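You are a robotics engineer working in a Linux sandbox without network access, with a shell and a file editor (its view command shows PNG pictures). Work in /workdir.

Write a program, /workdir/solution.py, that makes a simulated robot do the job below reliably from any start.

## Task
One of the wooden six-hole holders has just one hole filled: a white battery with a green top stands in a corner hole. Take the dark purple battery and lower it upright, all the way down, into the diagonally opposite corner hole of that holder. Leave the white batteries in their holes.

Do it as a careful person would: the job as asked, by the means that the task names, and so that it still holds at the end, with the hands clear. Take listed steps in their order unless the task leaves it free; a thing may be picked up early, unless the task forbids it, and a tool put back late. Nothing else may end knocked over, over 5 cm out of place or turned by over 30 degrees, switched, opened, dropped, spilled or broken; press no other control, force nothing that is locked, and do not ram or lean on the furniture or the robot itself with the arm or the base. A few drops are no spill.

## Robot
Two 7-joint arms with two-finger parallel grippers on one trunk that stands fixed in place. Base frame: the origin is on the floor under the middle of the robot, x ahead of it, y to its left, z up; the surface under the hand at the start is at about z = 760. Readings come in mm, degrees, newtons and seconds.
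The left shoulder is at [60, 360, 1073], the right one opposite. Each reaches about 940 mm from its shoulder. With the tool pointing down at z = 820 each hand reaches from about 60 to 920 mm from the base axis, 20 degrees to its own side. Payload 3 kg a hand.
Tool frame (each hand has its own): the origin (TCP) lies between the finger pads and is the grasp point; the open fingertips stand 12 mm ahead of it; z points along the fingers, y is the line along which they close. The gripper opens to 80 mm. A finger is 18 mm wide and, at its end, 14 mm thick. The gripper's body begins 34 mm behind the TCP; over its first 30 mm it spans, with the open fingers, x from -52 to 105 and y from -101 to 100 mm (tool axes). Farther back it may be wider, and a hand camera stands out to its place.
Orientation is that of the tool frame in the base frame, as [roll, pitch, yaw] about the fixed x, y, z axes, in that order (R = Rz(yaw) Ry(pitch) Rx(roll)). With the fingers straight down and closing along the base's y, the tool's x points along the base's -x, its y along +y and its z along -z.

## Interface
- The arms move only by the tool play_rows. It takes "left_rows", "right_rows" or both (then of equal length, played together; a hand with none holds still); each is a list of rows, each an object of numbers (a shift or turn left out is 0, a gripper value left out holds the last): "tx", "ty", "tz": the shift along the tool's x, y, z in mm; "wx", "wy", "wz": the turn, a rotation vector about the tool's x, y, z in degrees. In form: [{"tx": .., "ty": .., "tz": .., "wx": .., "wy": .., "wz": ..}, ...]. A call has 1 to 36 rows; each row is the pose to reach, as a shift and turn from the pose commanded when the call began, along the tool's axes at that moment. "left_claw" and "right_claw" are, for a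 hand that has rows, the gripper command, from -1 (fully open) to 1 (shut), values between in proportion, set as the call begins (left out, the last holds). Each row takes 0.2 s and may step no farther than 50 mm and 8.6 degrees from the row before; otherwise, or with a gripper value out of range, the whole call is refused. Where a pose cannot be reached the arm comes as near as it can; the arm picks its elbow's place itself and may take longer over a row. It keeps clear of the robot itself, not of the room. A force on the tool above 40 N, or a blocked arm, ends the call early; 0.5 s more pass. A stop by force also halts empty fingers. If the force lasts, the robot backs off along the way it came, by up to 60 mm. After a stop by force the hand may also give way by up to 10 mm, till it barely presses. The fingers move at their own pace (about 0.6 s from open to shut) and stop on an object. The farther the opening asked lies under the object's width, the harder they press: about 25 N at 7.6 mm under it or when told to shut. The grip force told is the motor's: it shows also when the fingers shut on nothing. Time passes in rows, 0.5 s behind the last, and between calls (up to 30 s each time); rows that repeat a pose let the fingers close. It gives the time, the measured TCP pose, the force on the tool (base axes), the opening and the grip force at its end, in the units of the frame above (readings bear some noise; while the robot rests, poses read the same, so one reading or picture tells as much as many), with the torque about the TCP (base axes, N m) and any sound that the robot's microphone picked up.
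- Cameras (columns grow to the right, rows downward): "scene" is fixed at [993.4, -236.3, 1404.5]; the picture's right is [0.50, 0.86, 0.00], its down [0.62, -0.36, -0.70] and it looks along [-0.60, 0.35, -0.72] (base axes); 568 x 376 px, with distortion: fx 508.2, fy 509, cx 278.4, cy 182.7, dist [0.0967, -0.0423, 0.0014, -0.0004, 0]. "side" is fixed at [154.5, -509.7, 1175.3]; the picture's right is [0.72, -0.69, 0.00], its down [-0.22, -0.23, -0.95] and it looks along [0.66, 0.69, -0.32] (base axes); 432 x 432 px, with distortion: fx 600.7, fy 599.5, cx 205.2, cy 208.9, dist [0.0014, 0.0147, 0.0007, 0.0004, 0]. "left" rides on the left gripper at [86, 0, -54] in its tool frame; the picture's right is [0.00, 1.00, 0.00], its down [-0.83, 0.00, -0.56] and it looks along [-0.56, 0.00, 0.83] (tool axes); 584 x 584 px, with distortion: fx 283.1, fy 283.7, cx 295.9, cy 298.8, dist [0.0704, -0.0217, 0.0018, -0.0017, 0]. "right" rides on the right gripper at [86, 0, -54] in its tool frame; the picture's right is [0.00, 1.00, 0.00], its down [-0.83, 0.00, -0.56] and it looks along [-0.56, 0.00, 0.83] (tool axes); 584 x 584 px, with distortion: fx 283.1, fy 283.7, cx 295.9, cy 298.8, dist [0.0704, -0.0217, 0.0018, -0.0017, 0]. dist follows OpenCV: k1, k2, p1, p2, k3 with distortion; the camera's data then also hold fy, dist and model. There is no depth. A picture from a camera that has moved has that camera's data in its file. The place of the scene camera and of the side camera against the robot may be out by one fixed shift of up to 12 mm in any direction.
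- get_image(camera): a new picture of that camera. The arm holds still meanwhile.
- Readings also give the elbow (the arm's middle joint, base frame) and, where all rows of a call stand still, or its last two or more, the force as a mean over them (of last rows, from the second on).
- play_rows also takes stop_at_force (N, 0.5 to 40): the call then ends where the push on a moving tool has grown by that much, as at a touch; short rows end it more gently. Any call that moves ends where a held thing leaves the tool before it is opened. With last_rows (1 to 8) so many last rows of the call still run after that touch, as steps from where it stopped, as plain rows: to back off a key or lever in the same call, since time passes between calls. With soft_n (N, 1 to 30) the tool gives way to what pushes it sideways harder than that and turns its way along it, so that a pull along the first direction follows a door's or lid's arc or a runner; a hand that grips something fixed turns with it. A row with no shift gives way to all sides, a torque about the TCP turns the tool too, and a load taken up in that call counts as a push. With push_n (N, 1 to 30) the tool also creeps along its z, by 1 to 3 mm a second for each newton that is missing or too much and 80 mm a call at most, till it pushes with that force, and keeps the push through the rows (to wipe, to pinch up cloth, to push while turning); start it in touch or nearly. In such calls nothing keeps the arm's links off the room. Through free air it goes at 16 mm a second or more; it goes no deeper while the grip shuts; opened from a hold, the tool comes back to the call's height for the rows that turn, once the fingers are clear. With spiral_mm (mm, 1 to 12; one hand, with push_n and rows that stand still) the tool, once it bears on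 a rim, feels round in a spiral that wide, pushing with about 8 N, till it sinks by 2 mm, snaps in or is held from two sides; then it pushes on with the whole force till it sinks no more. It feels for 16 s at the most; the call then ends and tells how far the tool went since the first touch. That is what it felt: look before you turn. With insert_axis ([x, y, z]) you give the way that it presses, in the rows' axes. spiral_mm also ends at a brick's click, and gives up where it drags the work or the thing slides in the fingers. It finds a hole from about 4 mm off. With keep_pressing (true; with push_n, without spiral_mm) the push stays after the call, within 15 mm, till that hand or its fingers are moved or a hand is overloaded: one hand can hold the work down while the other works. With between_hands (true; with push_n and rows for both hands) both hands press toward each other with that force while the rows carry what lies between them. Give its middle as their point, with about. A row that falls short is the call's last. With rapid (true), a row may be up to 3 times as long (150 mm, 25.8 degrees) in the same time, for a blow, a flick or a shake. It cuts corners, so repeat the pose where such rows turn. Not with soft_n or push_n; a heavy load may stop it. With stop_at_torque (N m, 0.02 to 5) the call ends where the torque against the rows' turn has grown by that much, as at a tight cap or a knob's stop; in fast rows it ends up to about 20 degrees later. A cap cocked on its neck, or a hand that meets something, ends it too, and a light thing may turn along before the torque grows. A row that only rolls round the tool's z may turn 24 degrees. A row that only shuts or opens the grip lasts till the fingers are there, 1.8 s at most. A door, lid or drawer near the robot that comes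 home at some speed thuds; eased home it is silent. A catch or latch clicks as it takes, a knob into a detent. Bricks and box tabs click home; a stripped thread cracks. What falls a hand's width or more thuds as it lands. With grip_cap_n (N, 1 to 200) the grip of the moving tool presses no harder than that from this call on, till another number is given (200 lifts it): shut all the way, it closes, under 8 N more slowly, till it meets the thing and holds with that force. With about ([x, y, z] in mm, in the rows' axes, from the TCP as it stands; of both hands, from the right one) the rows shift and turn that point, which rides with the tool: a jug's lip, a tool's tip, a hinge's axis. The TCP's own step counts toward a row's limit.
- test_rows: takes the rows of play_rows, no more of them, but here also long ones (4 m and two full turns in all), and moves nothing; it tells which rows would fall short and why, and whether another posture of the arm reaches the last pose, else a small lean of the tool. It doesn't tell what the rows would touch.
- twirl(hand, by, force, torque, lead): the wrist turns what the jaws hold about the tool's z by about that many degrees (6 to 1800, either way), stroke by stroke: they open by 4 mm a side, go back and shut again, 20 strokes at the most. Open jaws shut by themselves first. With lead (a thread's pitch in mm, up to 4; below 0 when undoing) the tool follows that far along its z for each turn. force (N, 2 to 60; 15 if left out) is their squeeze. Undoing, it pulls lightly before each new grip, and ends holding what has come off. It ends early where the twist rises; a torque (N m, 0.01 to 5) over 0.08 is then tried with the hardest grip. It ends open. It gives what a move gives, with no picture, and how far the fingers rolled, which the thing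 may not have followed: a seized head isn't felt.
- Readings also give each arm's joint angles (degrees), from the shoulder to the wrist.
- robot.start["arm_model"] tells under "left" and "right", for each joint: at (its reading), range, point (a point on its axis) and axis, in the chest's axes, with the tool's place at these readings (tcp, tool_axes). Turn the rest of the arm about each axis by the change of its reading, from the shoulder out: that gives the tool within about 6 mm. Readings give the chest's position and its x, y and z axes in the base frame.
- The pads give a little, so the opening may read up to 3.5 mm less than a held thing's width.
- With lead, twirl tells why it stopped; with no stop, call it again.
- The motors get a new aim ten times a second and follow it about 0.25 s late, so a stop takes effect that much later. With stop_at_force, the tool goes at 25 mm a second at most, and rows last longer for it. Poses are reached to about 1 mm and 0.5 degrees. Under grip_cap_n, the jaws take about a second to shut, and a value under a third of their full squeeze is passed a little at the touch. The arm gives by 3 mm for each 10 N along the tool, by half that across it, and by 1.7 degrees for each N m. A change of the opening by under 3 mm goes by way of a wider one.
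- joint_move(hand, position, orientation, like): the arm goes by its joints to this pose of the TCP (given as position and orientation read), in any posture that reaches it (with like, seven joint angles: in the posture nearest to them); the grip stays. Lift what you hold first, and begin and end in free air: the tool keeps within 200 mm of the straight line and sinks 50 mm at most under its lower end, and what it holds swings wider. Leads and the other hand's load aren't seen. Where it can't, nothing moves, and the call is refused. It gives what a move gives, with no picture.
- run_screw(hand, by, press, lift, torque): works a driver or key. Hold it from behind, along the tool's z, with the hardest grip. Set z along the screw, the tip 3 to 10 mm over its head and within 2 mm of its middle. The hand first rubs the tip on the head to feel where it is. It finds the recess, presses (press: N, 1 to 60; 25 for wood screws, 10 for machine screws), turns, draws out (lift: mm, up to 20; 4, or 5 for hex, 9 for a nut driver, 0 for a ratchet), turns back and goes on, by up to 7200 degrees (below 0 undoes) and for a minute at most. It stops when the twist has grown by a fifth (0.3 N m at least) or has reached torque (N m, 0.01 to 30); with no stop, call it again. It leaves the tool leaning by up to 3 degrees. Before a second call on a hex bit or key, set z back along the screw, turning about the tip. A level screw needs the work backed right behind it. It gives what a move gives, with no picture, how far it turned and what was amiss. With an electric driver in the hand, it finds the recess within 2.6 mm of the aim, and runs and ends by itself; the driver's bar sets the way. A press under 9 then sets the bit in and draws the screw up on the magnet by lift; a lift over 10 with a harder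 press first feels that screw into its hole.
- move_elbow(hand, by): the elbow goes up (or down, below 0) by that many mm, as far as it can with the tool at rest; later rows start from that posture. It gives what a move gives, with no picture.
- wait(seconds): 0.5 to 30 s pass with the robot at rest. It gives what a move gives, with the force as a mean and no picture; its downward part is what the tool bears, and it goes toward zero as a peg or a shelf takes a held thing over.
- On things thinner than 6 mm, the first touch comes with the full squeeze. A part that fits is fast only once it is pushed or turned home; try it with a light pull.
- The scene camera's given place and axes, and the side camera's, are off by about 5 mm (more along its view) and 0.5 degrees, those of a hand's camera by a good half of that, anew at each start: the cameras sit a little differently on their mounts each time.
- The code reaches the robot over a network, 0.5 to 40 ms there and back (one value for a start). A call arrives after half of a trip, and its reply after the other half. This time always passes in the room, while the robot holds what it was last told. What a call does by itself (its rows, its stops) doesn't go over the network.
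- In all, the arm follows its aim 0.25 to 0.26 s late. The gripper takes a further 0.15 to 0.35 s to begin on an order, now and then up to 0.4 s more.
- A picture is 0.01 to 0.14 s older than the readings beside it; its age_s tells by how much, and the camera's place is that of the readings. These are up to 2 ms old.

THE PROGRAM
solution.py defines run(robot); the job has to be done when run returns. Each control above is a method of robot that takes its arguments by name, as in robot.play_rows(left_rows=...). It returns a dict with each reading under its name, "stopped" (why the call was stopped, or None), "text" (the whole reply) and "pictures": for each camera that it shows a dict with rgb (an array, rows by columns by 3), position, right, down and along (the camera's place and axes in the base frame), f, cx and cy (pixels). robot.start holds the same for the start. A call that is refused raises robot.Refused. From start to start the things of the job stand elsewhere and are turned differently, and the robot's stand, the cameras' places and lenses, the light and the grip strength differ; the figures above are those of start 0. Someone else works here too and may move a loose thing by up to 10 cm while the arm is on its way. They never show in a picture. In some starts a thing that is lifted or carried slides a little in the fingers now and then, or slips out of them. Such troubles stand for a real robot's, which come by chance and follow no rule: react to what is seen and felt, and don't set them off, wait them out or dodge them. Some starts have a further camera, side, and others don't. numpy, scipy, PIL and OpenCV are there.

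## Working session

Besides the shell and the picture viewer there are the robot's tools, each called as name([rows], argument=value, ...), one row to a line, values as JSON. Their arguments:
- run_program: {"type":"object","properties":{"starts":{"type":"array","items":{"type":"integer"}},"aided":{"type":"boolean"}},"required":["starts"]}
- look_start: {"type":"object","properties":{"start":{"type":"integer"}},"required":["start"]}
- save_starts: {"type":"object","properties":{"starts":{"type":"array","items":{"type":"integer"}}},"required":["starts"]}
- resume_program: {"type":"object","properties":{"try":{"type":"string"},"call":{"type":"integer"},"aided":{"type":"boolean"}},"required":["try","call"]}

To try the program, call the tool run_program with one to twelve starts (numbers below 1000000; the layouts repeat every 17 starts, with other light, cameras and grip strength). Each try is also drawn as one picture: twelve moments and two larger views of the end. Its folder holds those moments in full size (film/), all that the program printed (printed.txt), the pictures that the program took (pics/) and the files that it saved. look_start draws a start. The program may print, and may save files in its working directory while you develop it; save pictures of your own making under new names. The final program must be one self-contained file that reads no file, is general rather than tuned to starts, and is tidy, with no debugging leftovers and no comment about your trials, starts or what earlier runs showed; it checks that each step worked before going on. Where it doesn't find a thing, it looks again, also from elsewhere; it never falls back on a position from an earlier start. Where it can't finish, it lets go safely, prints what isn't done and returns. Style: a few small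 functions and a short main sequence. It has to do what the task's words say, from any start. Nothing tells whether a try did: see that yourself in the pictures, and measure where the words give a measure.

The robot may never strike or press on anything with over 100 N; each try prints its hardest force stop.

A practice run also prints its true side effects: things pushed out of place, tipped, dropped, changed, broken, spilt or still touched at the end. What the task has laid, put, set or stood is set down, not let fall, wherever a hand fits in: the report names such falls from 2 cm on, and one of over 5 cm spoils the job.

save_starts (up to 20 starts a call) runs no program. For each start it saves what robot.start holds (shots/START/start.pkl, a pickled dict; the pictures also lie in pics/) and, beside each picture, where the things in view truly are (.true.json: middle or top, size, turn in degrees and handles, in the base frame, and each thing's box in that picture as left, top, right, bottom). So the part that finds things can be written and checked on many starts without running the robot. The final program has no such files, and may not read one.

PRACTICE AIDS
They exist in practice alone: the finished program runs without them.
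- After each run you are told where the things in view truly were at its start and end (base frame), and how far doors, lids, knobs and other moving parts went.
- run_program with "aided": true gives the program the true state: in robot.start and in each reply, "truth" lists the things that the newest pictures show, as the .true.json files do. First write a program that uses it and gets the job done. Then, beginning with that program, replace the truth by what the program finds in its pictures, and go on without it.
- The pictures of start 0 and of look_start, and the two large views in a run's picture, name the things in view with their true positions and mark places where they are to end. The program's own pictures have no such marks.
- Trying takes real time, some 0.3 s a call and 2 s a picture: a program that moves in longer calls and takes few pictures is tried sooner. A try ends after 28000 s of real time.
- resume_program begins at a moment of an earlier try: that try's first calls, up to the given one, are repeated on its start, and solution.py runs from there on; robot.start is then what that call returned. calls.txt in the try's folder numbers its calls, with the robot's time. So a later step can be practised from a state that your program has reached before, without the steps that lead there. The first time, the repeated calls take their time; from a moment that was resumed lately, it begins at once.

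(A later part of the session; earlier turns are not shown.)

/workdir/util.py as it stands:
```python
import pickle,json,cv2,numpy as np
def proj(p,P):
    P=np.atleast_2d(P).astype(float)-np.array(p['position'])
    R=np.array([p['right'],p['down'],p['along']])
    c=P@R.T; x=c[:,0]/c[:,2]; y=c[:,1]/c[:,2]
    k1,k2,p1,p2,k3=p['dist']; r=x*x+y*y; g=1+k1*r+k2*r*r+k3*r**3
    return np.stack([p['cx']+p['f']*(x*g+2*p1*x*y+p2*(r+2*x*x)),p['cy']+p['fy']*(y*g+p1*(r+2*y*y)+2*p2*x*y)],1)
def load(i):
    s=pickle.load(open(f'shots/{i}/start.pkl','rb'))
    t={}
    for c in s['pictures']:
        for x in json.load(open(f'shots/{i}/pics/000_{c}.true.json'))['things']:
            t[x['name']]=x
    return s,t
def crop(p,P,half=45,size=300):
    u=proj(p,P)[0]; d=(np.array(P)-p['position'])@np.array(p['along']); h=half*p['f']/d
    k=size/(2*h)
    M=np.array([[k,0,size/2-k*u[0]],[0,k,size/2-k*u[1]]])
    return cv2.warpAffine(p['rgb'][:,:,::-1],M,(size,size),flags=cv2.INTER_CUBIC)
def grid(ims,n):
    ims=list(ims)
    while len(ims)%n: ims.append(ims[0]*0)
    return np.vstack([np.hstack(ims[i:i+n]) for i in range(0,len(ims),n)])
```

View /workdir/v/zscene.png

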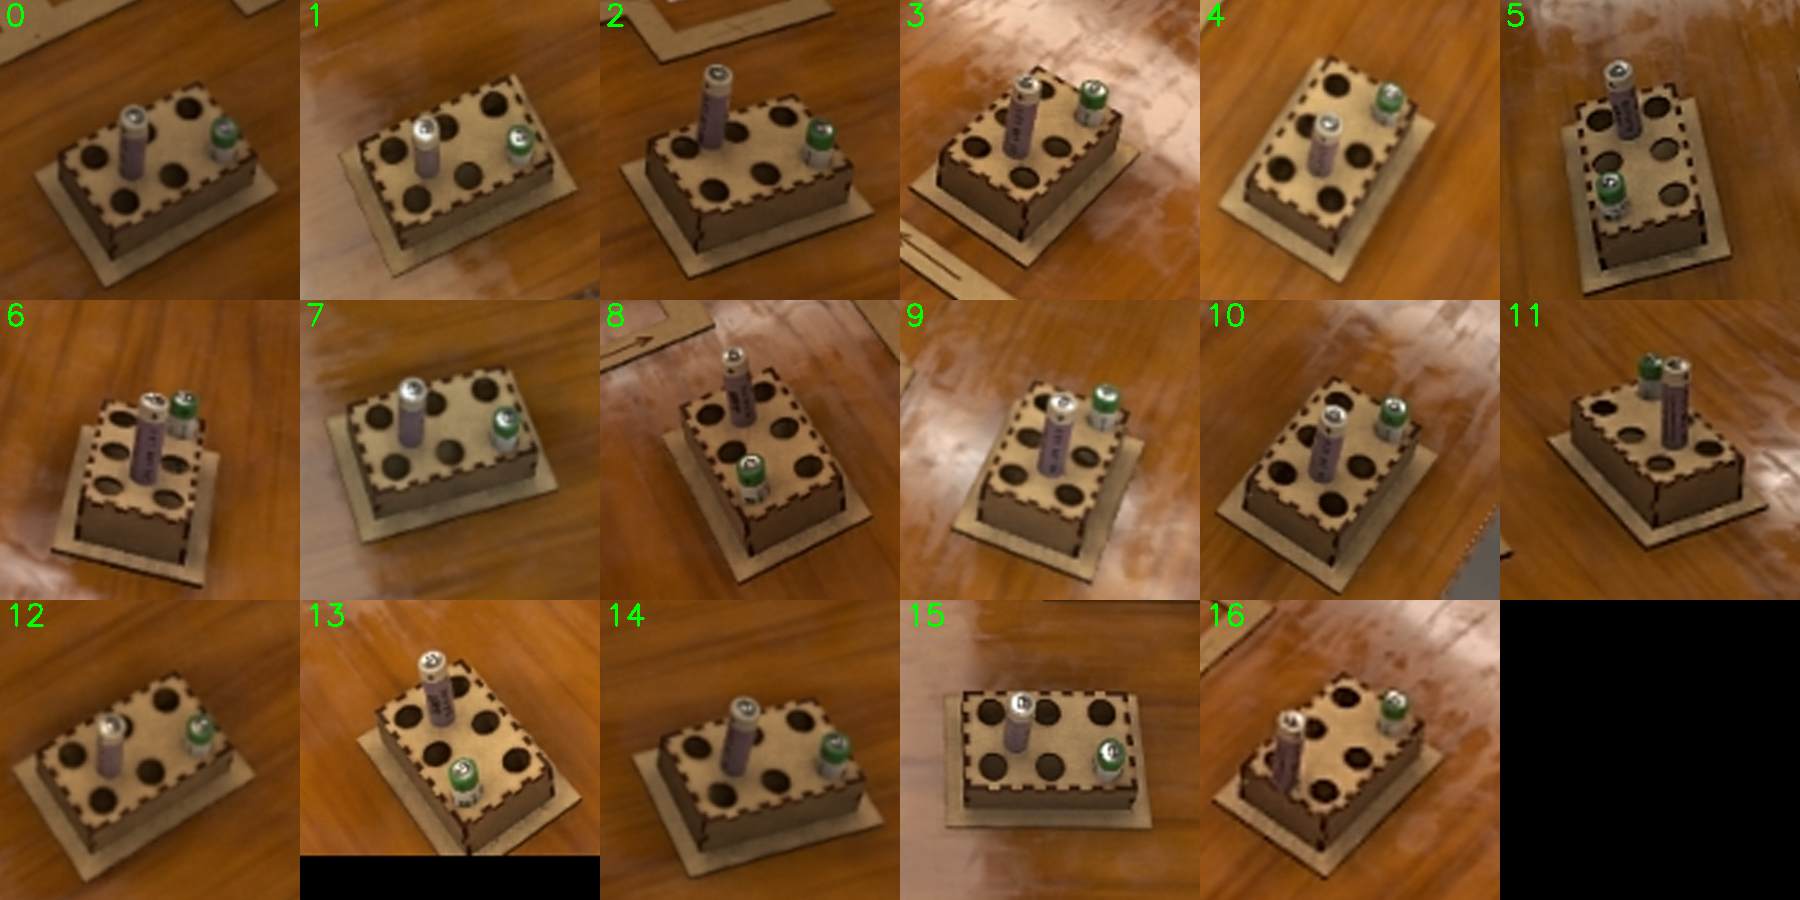

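View /workdir/v/zleft.png

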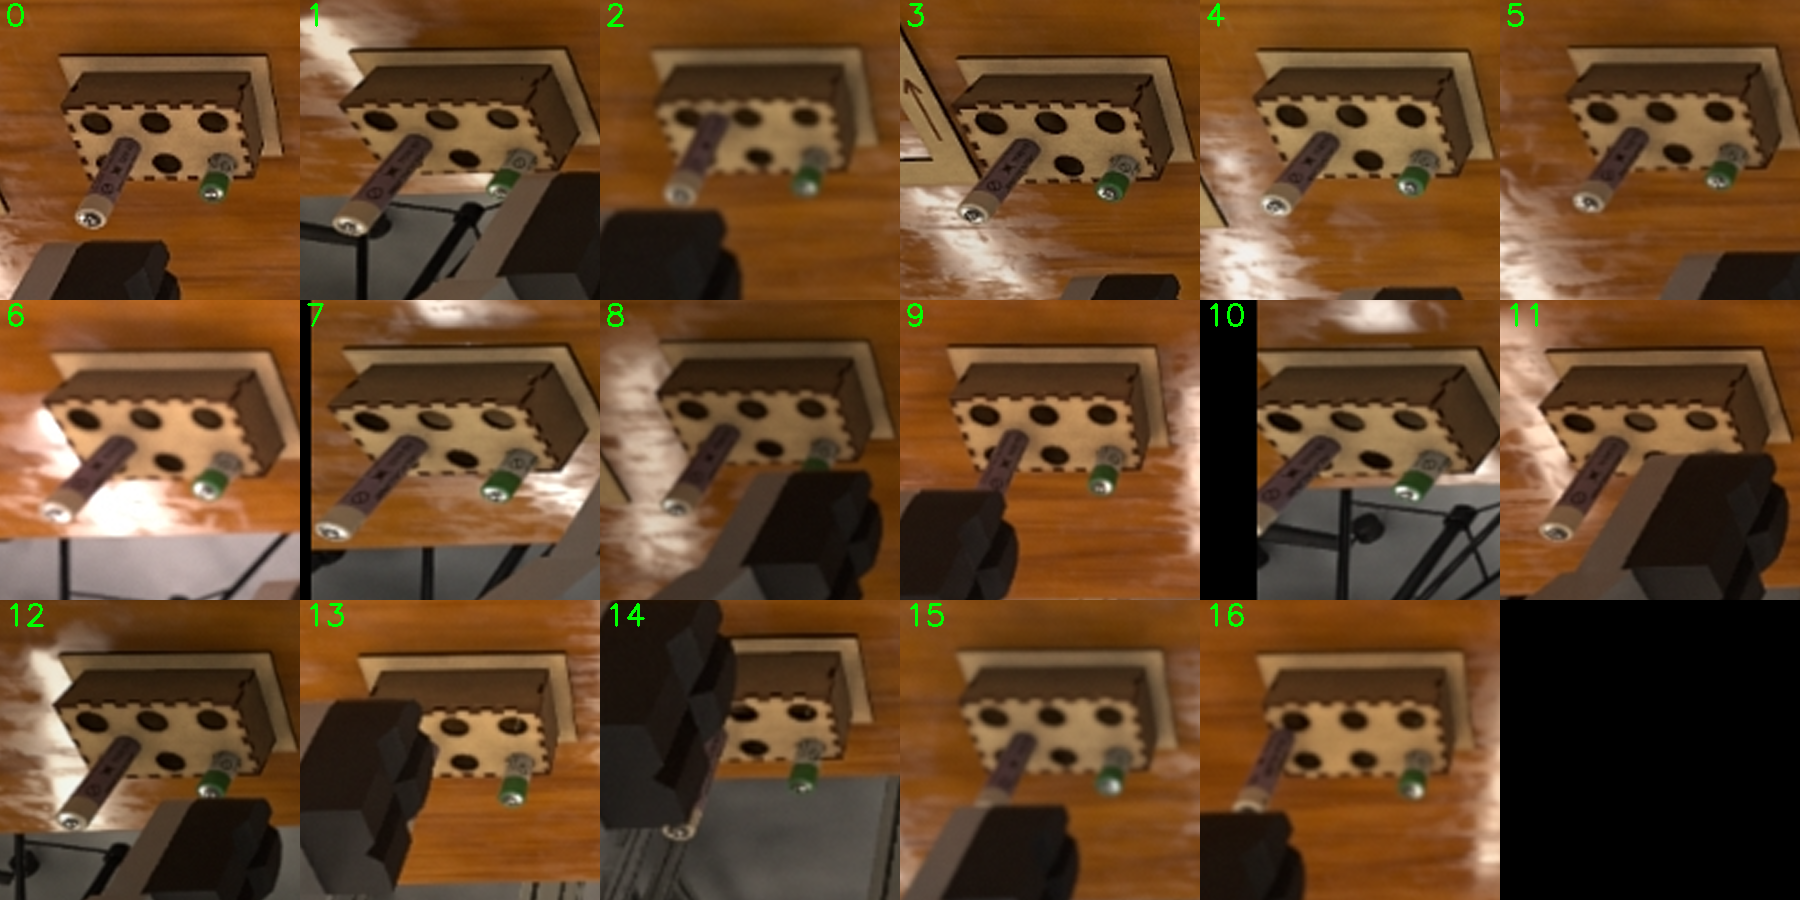

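save_starts(starts=[17,19,31,33,48,50,101,202,303,404,505,606,707,808,909,1010,1111,1212,1313,1414])

```text
shots/17: start.pkl, pics/000_scene.true.json, pics/000_right.true.json, pics/000_left.true.json, pics/000_side.true.json
shots/19: start.pkl, pics/000_scene.true.json, pics/000_right.true.json, pics/000_left.true.json, pics/000_side.true.json
shots/31: start.pkl, pics/000_scene.true.json, pics/000_right.true.json, pics/000_left.true.json, pics/000_side.true.json
shots/33: start.pkl, pics/000_scene.true.json, pics/000_right.true.json, pics/000_left.true.json, pics/000_side.true.json
shots/48: start.pkl, pics/000_scene.true.json, pics/000_right.true.json, pics/000_left.true.json, pics/000_side.true.json
shots/50: start.pkl, pics/000_scene.true.json, pics/000_right.true.json, pics/000_left.true.json, pics/000_side.true.json
shots/101: start.pkl, pics/000_scene.true.json, pics/000_right.true.json, pics/000_left.true.json, pics/000_side.true.json
shots/202: start.pkl, pics/000_scene.true.json, pics/000_right.true.json, pics/000_left.true.json, pics/000_side.true.json
shots/303: start.pkl, pics/000_scene.true.json, pics/000_right.true.json, pics/000_left.true.json, pics/000_side.true.json
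shots/404: start.pkl, pics/000_scene.true.json, pics/000_right.true.json, pics/000_left.true.json, pics/000_side.true.json
shots/505: start.pkl, pics/000_scene.true.json, pics/000_right.true.json, pics/000_left.true.json, pics/000_side.true.json
shots/606: start.pkl, pics/000_scene.true.json, pics/000_right.true.json, pics/000_left.true.json, pics/000_side.true.json
shots/707: start.pkl, pics/000_scene.true.json, pics/000_right.true.json, pics/000_left.true.json, pics/000_side.true.json
shots/808: start.pkl, pics/000_scene.true.json, pics/000_right.true.json, pics/000_left.true.json, pics/000_side.true.json
shots/909: start.pkl, pics/000_scene.true.json, pics/000_right.true.json, pics/000_left.true.json, pics/000_side.true.json
shots/1010: start.pkl, pics/000_scene.true.json, pics/000_right.true.json, pics/000_left.true.json, pics/000_side.true.json
shots/1111: start.pkl, pics/000_scene.true.json, pics/000_right.true.json, pics/000_left.true.json, pics/000_side.true.json
shots/1212: start.pkl, pics/000_scene.true.json, pics/000_right.true.json, pics/000_left.true.json, pics/000_side.true.json
shots/1313: start.pkl, pics/000_scene.true.json, pics/000_right.true.json, pics/000_left.true.json, pics/000_side.true.json
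shots/1414: start.pkl, pics/000_scene.true.json, pics/000_right.true.json, pics/000_left.true.json, pics/000_side.true.json
```

```bash
cd /workdir; python3 -c "
from util import *
import os
for i in sorted(map(int,os.listdir('shots'))):
    s,t=load(i)
    b=np.array(t['alkaline battery']['centre']); h=np.array(t['wooden battery holder front right hole']['top'])
    sl=np.array(s['arm_model']['left']['point'][0]); sr=np.array(s['arm_model']['right']['point'][0])
    print(i,i%17,b,b-h,t['alkaline battery']['yaw'],sl[:2],sr[:2],round(np.hypot(*(b-sl)[:2])),round(np.hypot(*(b-sr)[:2])),list(s['pictures']),s['pictures']['left']['f'],s['pictures']['scene']['f'])
"
```

```text
0 0 [696. -13. 816.] [16. 12. 53.] -90.0 [ 60. 360.] [  60. -360.] 737 725 ['scene', 'right', 'left', 'side'] 283.1 508.2
1 1 [840. -13. 816.] [16. 12. 53.] -90.0 [ 60. 360.] [  60. -360.] 865 854 ['scene', 'right', 'left', 'side'] 283.1 508.2
2 2 [713.  94. 816.] [ 1. 14. 53.] -92.0 [ 60. 360.] [  60. -360.] 705 795 ['scene', 'right', 'left', 'side'] 283.1 508.2
3 3 [728. -58. 816.] [16. 12. 53.] -90.0 [ 60. 360.] [  60. -360.] 788 733 ['scene', 'right', 'left', 'side'] 283.1 508.2
4 4 [689.  37. 816.] [16. 12. 53.] -90.0 [ 60. 360.] [  60. -360.] 707 744 ['scene', 'right', 'left', 'side'] 283.1 508.2
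5 5 [728. 206. 816.] [16. 12. 53.] -90.0 [ 60. 360.] [  60. -360.] 686 876 ['scene', 'right', 'left', 'side'] 283.1 508.2
6 6 [821. -63. 816.] [16. 12. 53.] -90.0 [ 60. 360.] [  60. -360.] 871 817 ['scene', 'right', 'left', 'side'] 283.1 508.2
7 7 [834. -63. 816.] [16. 12. 53.] -90.0 [ 60. 360.] [  60. -360.] 882 829 ['scene', 'right', 'left', 'side'] 283.1 508.2
8 8 [688.  37. 816.] [16. 12. 53.] -90.0 [ 60. 360.] [  60. -360.] 706 743 ['scene', 'right', 'left', 'side'] 283.1 508.2
9 9 [728. 166. 816.] [16. 12. 53.] -90.0 [ 60. 360.] [  60. -360.] 696 850 ['scene', 'right', 'left', 'side'] 283.1 508.2
10 10 [849. -63. 816.] [16. 12. 53.] -90.0 [ 60. 360.] [  60. -360.] 895 843 ['scene', 'right', 'left', 'side'] 283.1 508.2
11 11 [728. 122. 816.] [16. 12. 53.] -90.0 [ 60. 360.] [  60. -360.] 709 824 ['scene', 'right', 'left', 'side'] 283.1 508.2
12 12 [813. -63. 816.] [16. 12. 53.] -90.0 [ 60. 360.] [  60. -360.] 864 809 ['scene', 'right', 'left', 'side'] 283.1 508.2
13 13 [778.  62. 816.] [16. 12. 53.] -90.0 [ 60. 360.] [  60. -360.] 777 833 ['scene', 'right', 'left', 'side'] 283.1 508.2
14 14 [878. -13. 816.] [16. 12. 53.] -90.0 [ 60. 360.] [  60. -360.] 899 889 ['scene', 'right', 'left', 'side'] 283.1 508.2
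15 15 [728.  90. 816.] [16. 12. 53.] -90.0 [ 60. 360.] [  60. -360.] 721 805 ['scene', 'right', 'left', 'side'] 283.1 508.2
16 16 [723. 115. 816.] [11. -9. 53.] -37.0 [ 60. 360.] [  60. -360.] 707 816 ['scene', 'right', 'left', 'side'] 283.1 508.2
17 0 [696. -13. 816.] [16. 12. 53.] -90.0 [ 60. 360.] [  60. -360.] 737 725 ['scene', 'right', 'left', 'side'] 283.1 508.2
19 2 [713.  94. 816.] [ 1. 14. 53.] -91.0 [ 60. 360.] [  60. -360.] 705 795 ['scene', 'right', 'left', 'side'] 283.1 508.2
31 14 [878. -13. 816.] [16. 12. 53.] -90.0 [ 60. 360.] [  60. -360.] 899 889 ['scene', 'right', 'left', 'side'] 283.1 508.2
33 16 [723. 115. 816.] [11. -9. 53.] -37.0 [ 60. 360.] [  60. -360.] 707 816 ['scene', 'right', 'left', 'side'] 283.1 508.2
48 14 [878. -13. 816.] [16. 12. 53.] -90.0 [ 60. 360.] [  60. -360.] 899 889 ['scene', 'right', 'left', 'side'] 283.1 508.2
50 16 [723. 115. 816.] [11. -9. 53.] -37.0 [ 60. 360.] [  60. -360.] 707 816 ['scene', 'right', 'left', 'side'] 283.1 508.2
101 16 [723. 115. 816.] [11. -9. 53.] -37.0 [ 60. 360.] [  60. -360.] 707 816 ['scene', 'right', 'left', 'side'] 283.1 508.2
202 15 [728.  90. 816.] [16. 12. 53.] -90.0 [ 60. 360.] [  60. -360.] 721 805 ['scene', 'right', 'left', 'side'] 283.1 508.2
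303 14 [878. -13. 816.] [16. 12. 53.] -90.0 [ 60. 360.] [  60. -360.] 899 889 ['scene', 'right', 'left', 'side'] 283.1 508.2
404 13 [778.  62. 816.] [16. 12. 53.] -90.0 [ 60. 360.] [  60. -360.] 777 833 ['scene', 'right', 'left', 'side'] 283.1 508.2
505 12 [813. -63. 816.] [16. 12. 53.] -90.0 [ 60. 360.] [  60. -360.] 864 809 ['scene', 'right', 'left', 'side'] 283.1 508.2
606 11 [728. 122. 816.] [16. 12. 53.] -90.0 [ 60. 360.] [  60. -360.] 709 824 ['scene', 'right', 'left', 'side'] 283.1 508.2
707 10 [849. -63. 816.] [16. 12. 53.] -90.0 [ 60. 360.] [  60. -360.] 895 843 ['scene', 'right', 'left', 'side'] 283.1 508.2
808 9 [728. 166. 816.] [16. 12. 53.] -90.0 [ 60. 360.] [  60. -360.] 696 850 ['scene', 'right', 'left', 'side'] 283.1 508.2
909 8 [688.  37. 816.] [16. 12. 53.] -90.0 [ 60. 360.] [  60. -360.] 706 743 ['scene', 'right', 'left', 'side'] 283.1 508.2
1010 7 [834. -63. 816.] [16. 12. 53.] -90.0 [ 60. 360.] [  60. -360.] 882 829 ['scene', 'right', 'left', 'side'] 283.1 508.2
1111 6 [821. -63. 816.] [16. 12. 53.] -90.0 [ 60. 360.] [  60. -360.] 871 817 ['scene', 'right', 'left', 'side'] 283.1 508.2
1212 5 [728. 206. 816.] [16. 12. 53.] -90.0 [ 60. 360.] [  60. -360.] 686 876 ['scene', 'right', 'left', 'side'] 283.1 508.2
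1313 4 [689.  37. 816.] [16. 12. 53.] -90.0 [ 60. 360.] [  60. -360.] 707 744 ['scene', 'right', 'left', 'side'] 283.1 508.2
1414 3 [728. -58. 816.] [16. 12. 53.] -90.0 [ 60. 360.] [  60. -360.] 788 733 ['scene', 'right', 'left', 'side'] 283.1 508.2
```

```bash
cd /workdir; cat > kin.py <<'E'
import numpy as np
from scipy.spatial.transform import Rotation as Rot
from scipy.optimize import least_squares
def fk(m,q,chest=(0,0,1073.),full=False):
    R=np.eye(3); t=np.zeros(3); pts=[]
    for a,p,q0,qi in zip(m['axis'],m['point'],m['at'],q):
        a=np.array(a);p=np.array(p)
        pts.append(R@p+t+chest)
        Ri=Rot.from_rotvec(a/np.linalg.norm(a)*np.radians(qi-q0)).as_matrix()
        t=t+R@(p-Ri@p); R=R@Ri
    r=(R@m['tcp']+t+chest, R@np.array(m['tool_axes']).T)
    return (*r,pts) if full else r
def ik(m,P,R,q0):
    lo,hi=np.array(m['range']).T
    def f(q):
        p,r=fk(m,q)
        return np.r_[p-P,Rot.from_matrix(r@R.T).as_rotvec()*300,(q-q0)*1e-3]
    s=least_squares(f,np.clip(q0,lo+1,hi-1),bounds=(lo,hi))
    return s.x,np.linalg.norm(s.fun[:6])
def frame(az,tilt,flip=False):
    R=Rot.from_euler('z',az,degrees=True)*Rot.from_euler('y',-tilt,degrees=True)*Rot.from_euler('y',180,degrees=True)
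    if flip: R=R*Rot.from_euler('z',180,degrees=True)
    return R.as_matrix()
E
python3 -c "
from util import *
from kin import *
s,t=load(0); m=s['arm_model']['right']
print(frame(0,30).round(2))
for z in (808,840,880,920):
  for tilt in (0,10,20,25,30,35,40,45):
    best=None
    for r in range(700,960,5):
        P=np.array([60+r,-360,z]);q,e=ik(m,P,frame(0,tilt),np.array([0,60,0,50,0,90,0.]))
        if e>0.5: break
        best=r,q.round()
    print(z,tilt,best)
"
```

```text
[[-0.87  0.    0.5 ]
 [ 0.    1.    0.  ]
 [-0.5   0.   -0.87]]
808 0 (805, array([ 0., 80.,  0., 27., -0., 73.,  0.]))
808 10 (835, array([ 0., 76., -0., 37.,  0., 57.,  0.]))
808 20 (865, array([ 0., 81., -0., 32.,  0., 47.,  0.]))
808 25 (875, array([ 0., 80., -0., 36.,  0., 39.,  0.]))
808 30 (885, array([ 0., 81., -0., 36.,  0., 33.,  0.]))
808 35 (895, array([ 0., 86., -0., 29.,  0., 30.,  0.]))
808 40 (900, array([ 0., 85., -0., 33.,  0., 22.,  0.]))
808 45 (905, array([ 0., 90., -0., 27.,  0., 18., -0.]))
840 0 (805, array([ 0., 73., -0., 35.,  0., 72.,  0.]))
840 10 (840, array([ 0., 76., -0., 31.,  0., 62.,  0.]))
840 20 (870, array([ 0., 81., -0., 27.,  0., 52.,  0.]))
840 25 (880, array([ 0., 78., -0., 35.,  0., 43.,  0.]))
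840 30 (890, array([ 0., 78., -0., 36.,  0., 36.,  0.]))
840 35 (900, array([ 0., 81., -0., 33.,  0., 31.,  0.]))
840 40 (905, array([ 0., 80., -0., 37.,  0., 23.,  0.]))
840 45 (910, array([ 0., 82., -0., 36.,  0., 17.,  0.]))
880 0 (805, array([ 0., 69.,  0., 36.,  0., 75.,  0.]))
880 10 (840, array([ 0., 71., -0., 35.,  0., 64.,  0.]))
880 20 (870, array([ 0., 73., -0., 36.,  0., 51.,  0.]))
880 25 (885, array([ 0., 77., -0., 30.,  0., 48.,  0.]))
880 30 (895, array([ 0., 76., -0., 35.,  0., 40.,  0.]))
880 35 (905, array([ 0., 78., -0., 34.,  0., 34.,  0.]))
880 40 (910, array([ 0., 76., -0., 39.,  0., 25.,  0.]))
880 45 (920, array([ 0., 84., -0., 27.,  0., 24.,  0.]))
920 0 (805, array([ 0., 69.,  0., 30.,  0., 81.,  0.]))
920 10 (840, array([ 0., 69.,  0., 33.,  0., 68.,  0.]))
920 20 (870, array([ 0., 69., -0., 37.,  0., 54.,  0.]))
920 25 (885, array([ 0., 71., -0., 34.,  0., 49.,  0.]))
920 30 (895, array([ 0., 70., -0., 39.,  0., 41.,  0.]))
920 35 (905, array([ 0., 71., -0., 39.,  0., 34.,  0.]))
920 40 (915, array([ 0., 74., -0., 37.,  0., 29.,  0.]))
920 45 (925, array([ 0., 81., -0., 27.,  0., 27.,  0.]))
```

View /workdir/v/scene2.png

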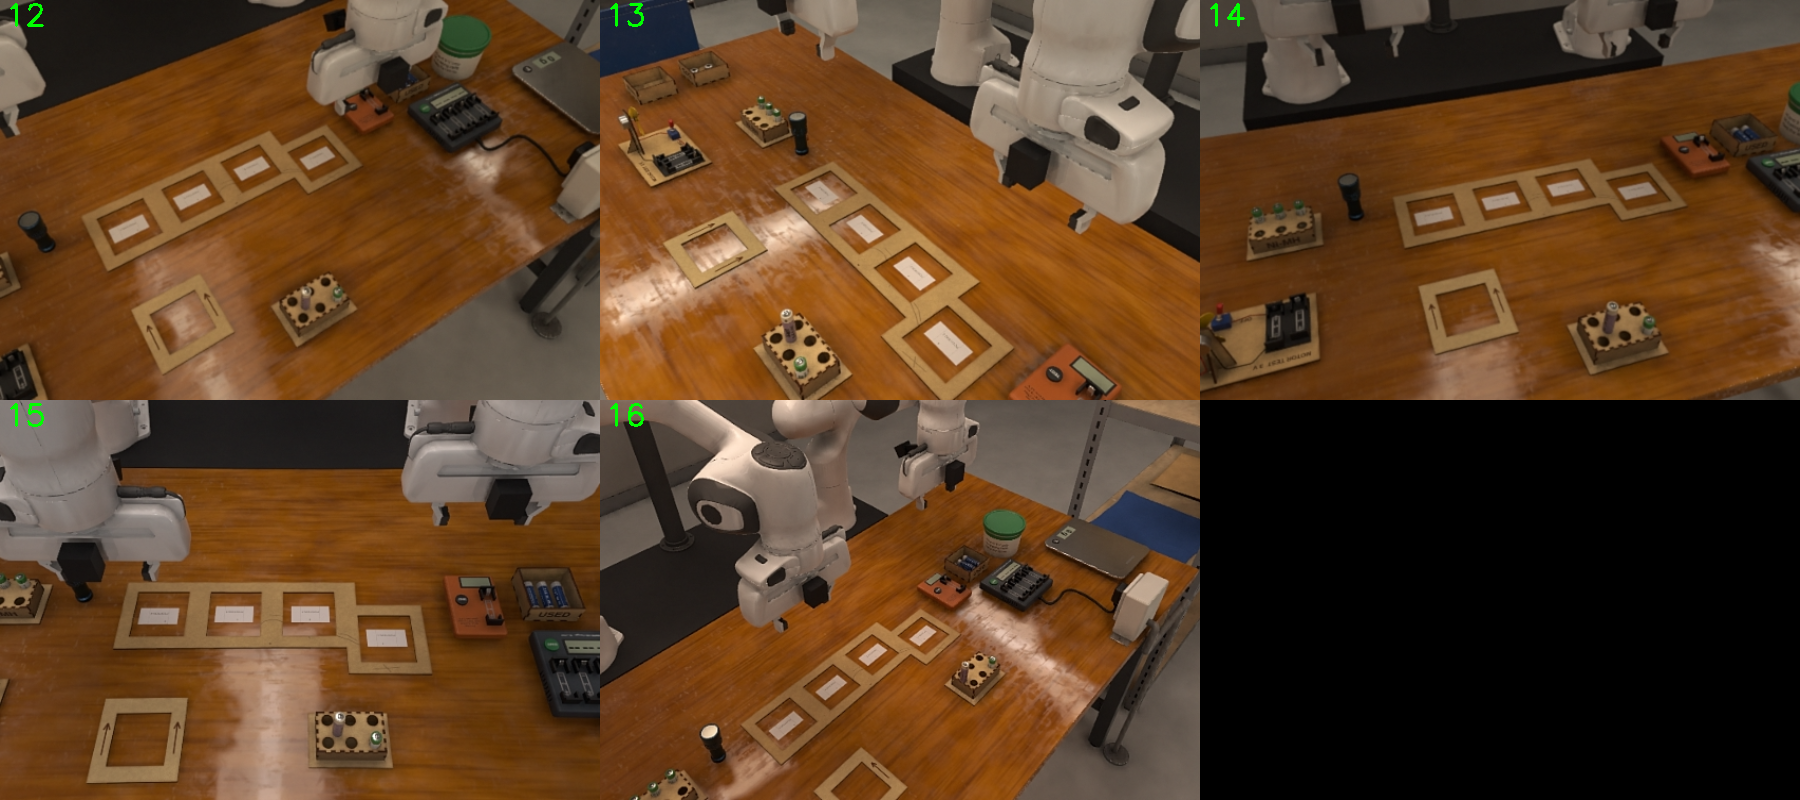

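```bash
cd /workdir; cat > solution.py <<'E'
import numpy as np, pickle
from scipy.spatial.transform import Rotation as Rot
UP=np.array([0,0,1.])
def frame(az,tilt,roll):
    return (Rot.from_euler('z',az,degrees=True)*Rot.from_euler('y',180-tilt,degrees=True)*Rot.from_euler('z',roll,degrees=True))
class Arm:
    def __init__(s,robot,side):
        s.robot,s.side,s.last=robot,side,robot.start
        s.shoulder=np.array(robot.start['arm_model'][side]['point'][0])+robot.start['chest position']
    def get(s,k): return s.last[f'{s.side}_{k}']
    def pose(s): return np.array(s.get('position')),Rot.from_euler('xyz',s.get('orientation'),degrees=True)
    def move(s,P,R,step=30,hold=1,claw=None,**kw):
        p,r=s.pose(); d=r.inv().apply(P-p); w=(r.inv()*R).as_rotvec(degrees=True)
        n=int(max(np.ceil(np.linalg.norm(d)/step),np.ceil(np.linalg.norm(w)/7),1))
        rows=[dict(zip(('tx','ty','tz','wx','wy','wz'),map(float,np.r_[d,w]*min(i/n,1)))) for i in range(1,n+1+hold)]
        if claw is not None: kw[s.side+'_claw']=claw
        s.last=s.robot.play_rows(**{s.side+'_rows':rows},**kw)
        p,r=s.pose()
        print(s.side,'t',s.last['t'],'to',P.round(1),'err',(p-P).round(2),(r*R.inv()).as_rotvec(degrees=True).round(2),'F',s.get('force'),'w',s.get('grip_width'),s.get('gripper_force'),s.get('joint angles'),s.last['stopped'],list(s.last.get('pictures',{})))
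def run(robot):
    log=[]
    T={x['name']:x for x in robot.start['truth']}
    def snap(tag,cam=None):
        r=robot.get_image(camera=cam or arm.side)
        for x in r.get('truth',[]): T[x['name']]=x
        log.append((tag,{k:v for k,v in r.items()},arm.last))
        print(tag,T['alkaline battery']['centre'],T['alkaline battery']['tilt'])
        pickle.dump(log,open('log.pkl','wb'))
    b=np.array(T['alkaline battery']['centre']); h=np.array(T['wooden battery holder front right hole']['top'])
    c=h+[15,30,27.5]
    arms=sorted([Arm(robot,k) for k in('left','right')],key=lambda a:np.linalg.norm(a.shoulder-c))
    arm,idle=arms
    idle.move(np.array([480,idle.shoulder[1],1050.]),frame(0,0,0))
    v=(c-arm.shoulder)[:2]; r=np.linalg.norm(v); az=np.degrees(np.arctan2(v[1],v[0])); u=np.r_[v/r,0]
    tilt=float(np.clip((r-770)/3.3,0,36))
    def at(dr,dz,rmax): return c+u*(min(r+dr,rmax)-r)+UP*dz
    arm.move(at(-20,120,785),frame(az,0,0)); snap('v0')
    print(arm.last['text'])
    sg=-1
    arm.move(at(0,110,820),frame(az,10,-60)); snap('v60')
    arm.move(at(0,110,820),frame(az,10,-120)); snap('v120')
    arm.move(at(0,110,860),frame(az,25,-180)); snap('v180')
    R=frame(az,tilt,-180)
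    b=np.array(T['alkaline battery']['centre']); g=b+[0,0,19]
    arm.move(g+UP*35,R,claw=0.0,hold=3); snap('pre')
    b=np.array(T['alkaline battery']['centre']); g=b+[0,0,19]
    arm.move(g+UP*35,R)
    arm.move(g,R,step=10,stop_at_force=8); arm.move(g,R); snap('at')
    arm.move(g,R,claw=1,hold=7); snap('shut')
    arm.move(g+UP*12,R,step=5); snap('lift')
    o=np.r_[h[:2],g[2]+12]
    arm.move(o,R,step=8); arm.move(o,R); snap('over')
    arm.move(o-UP*45,R,step=3,stop_at_force=5); snap('down')
    print(arm.last['text'])
    p,_=arm.pose()
    arm.move(p,R,claw=0.2,hold=6); snap('open')
    arm.move(p+UP*70,R,step=10); snap('end')
E
```

```text
(no output)
```

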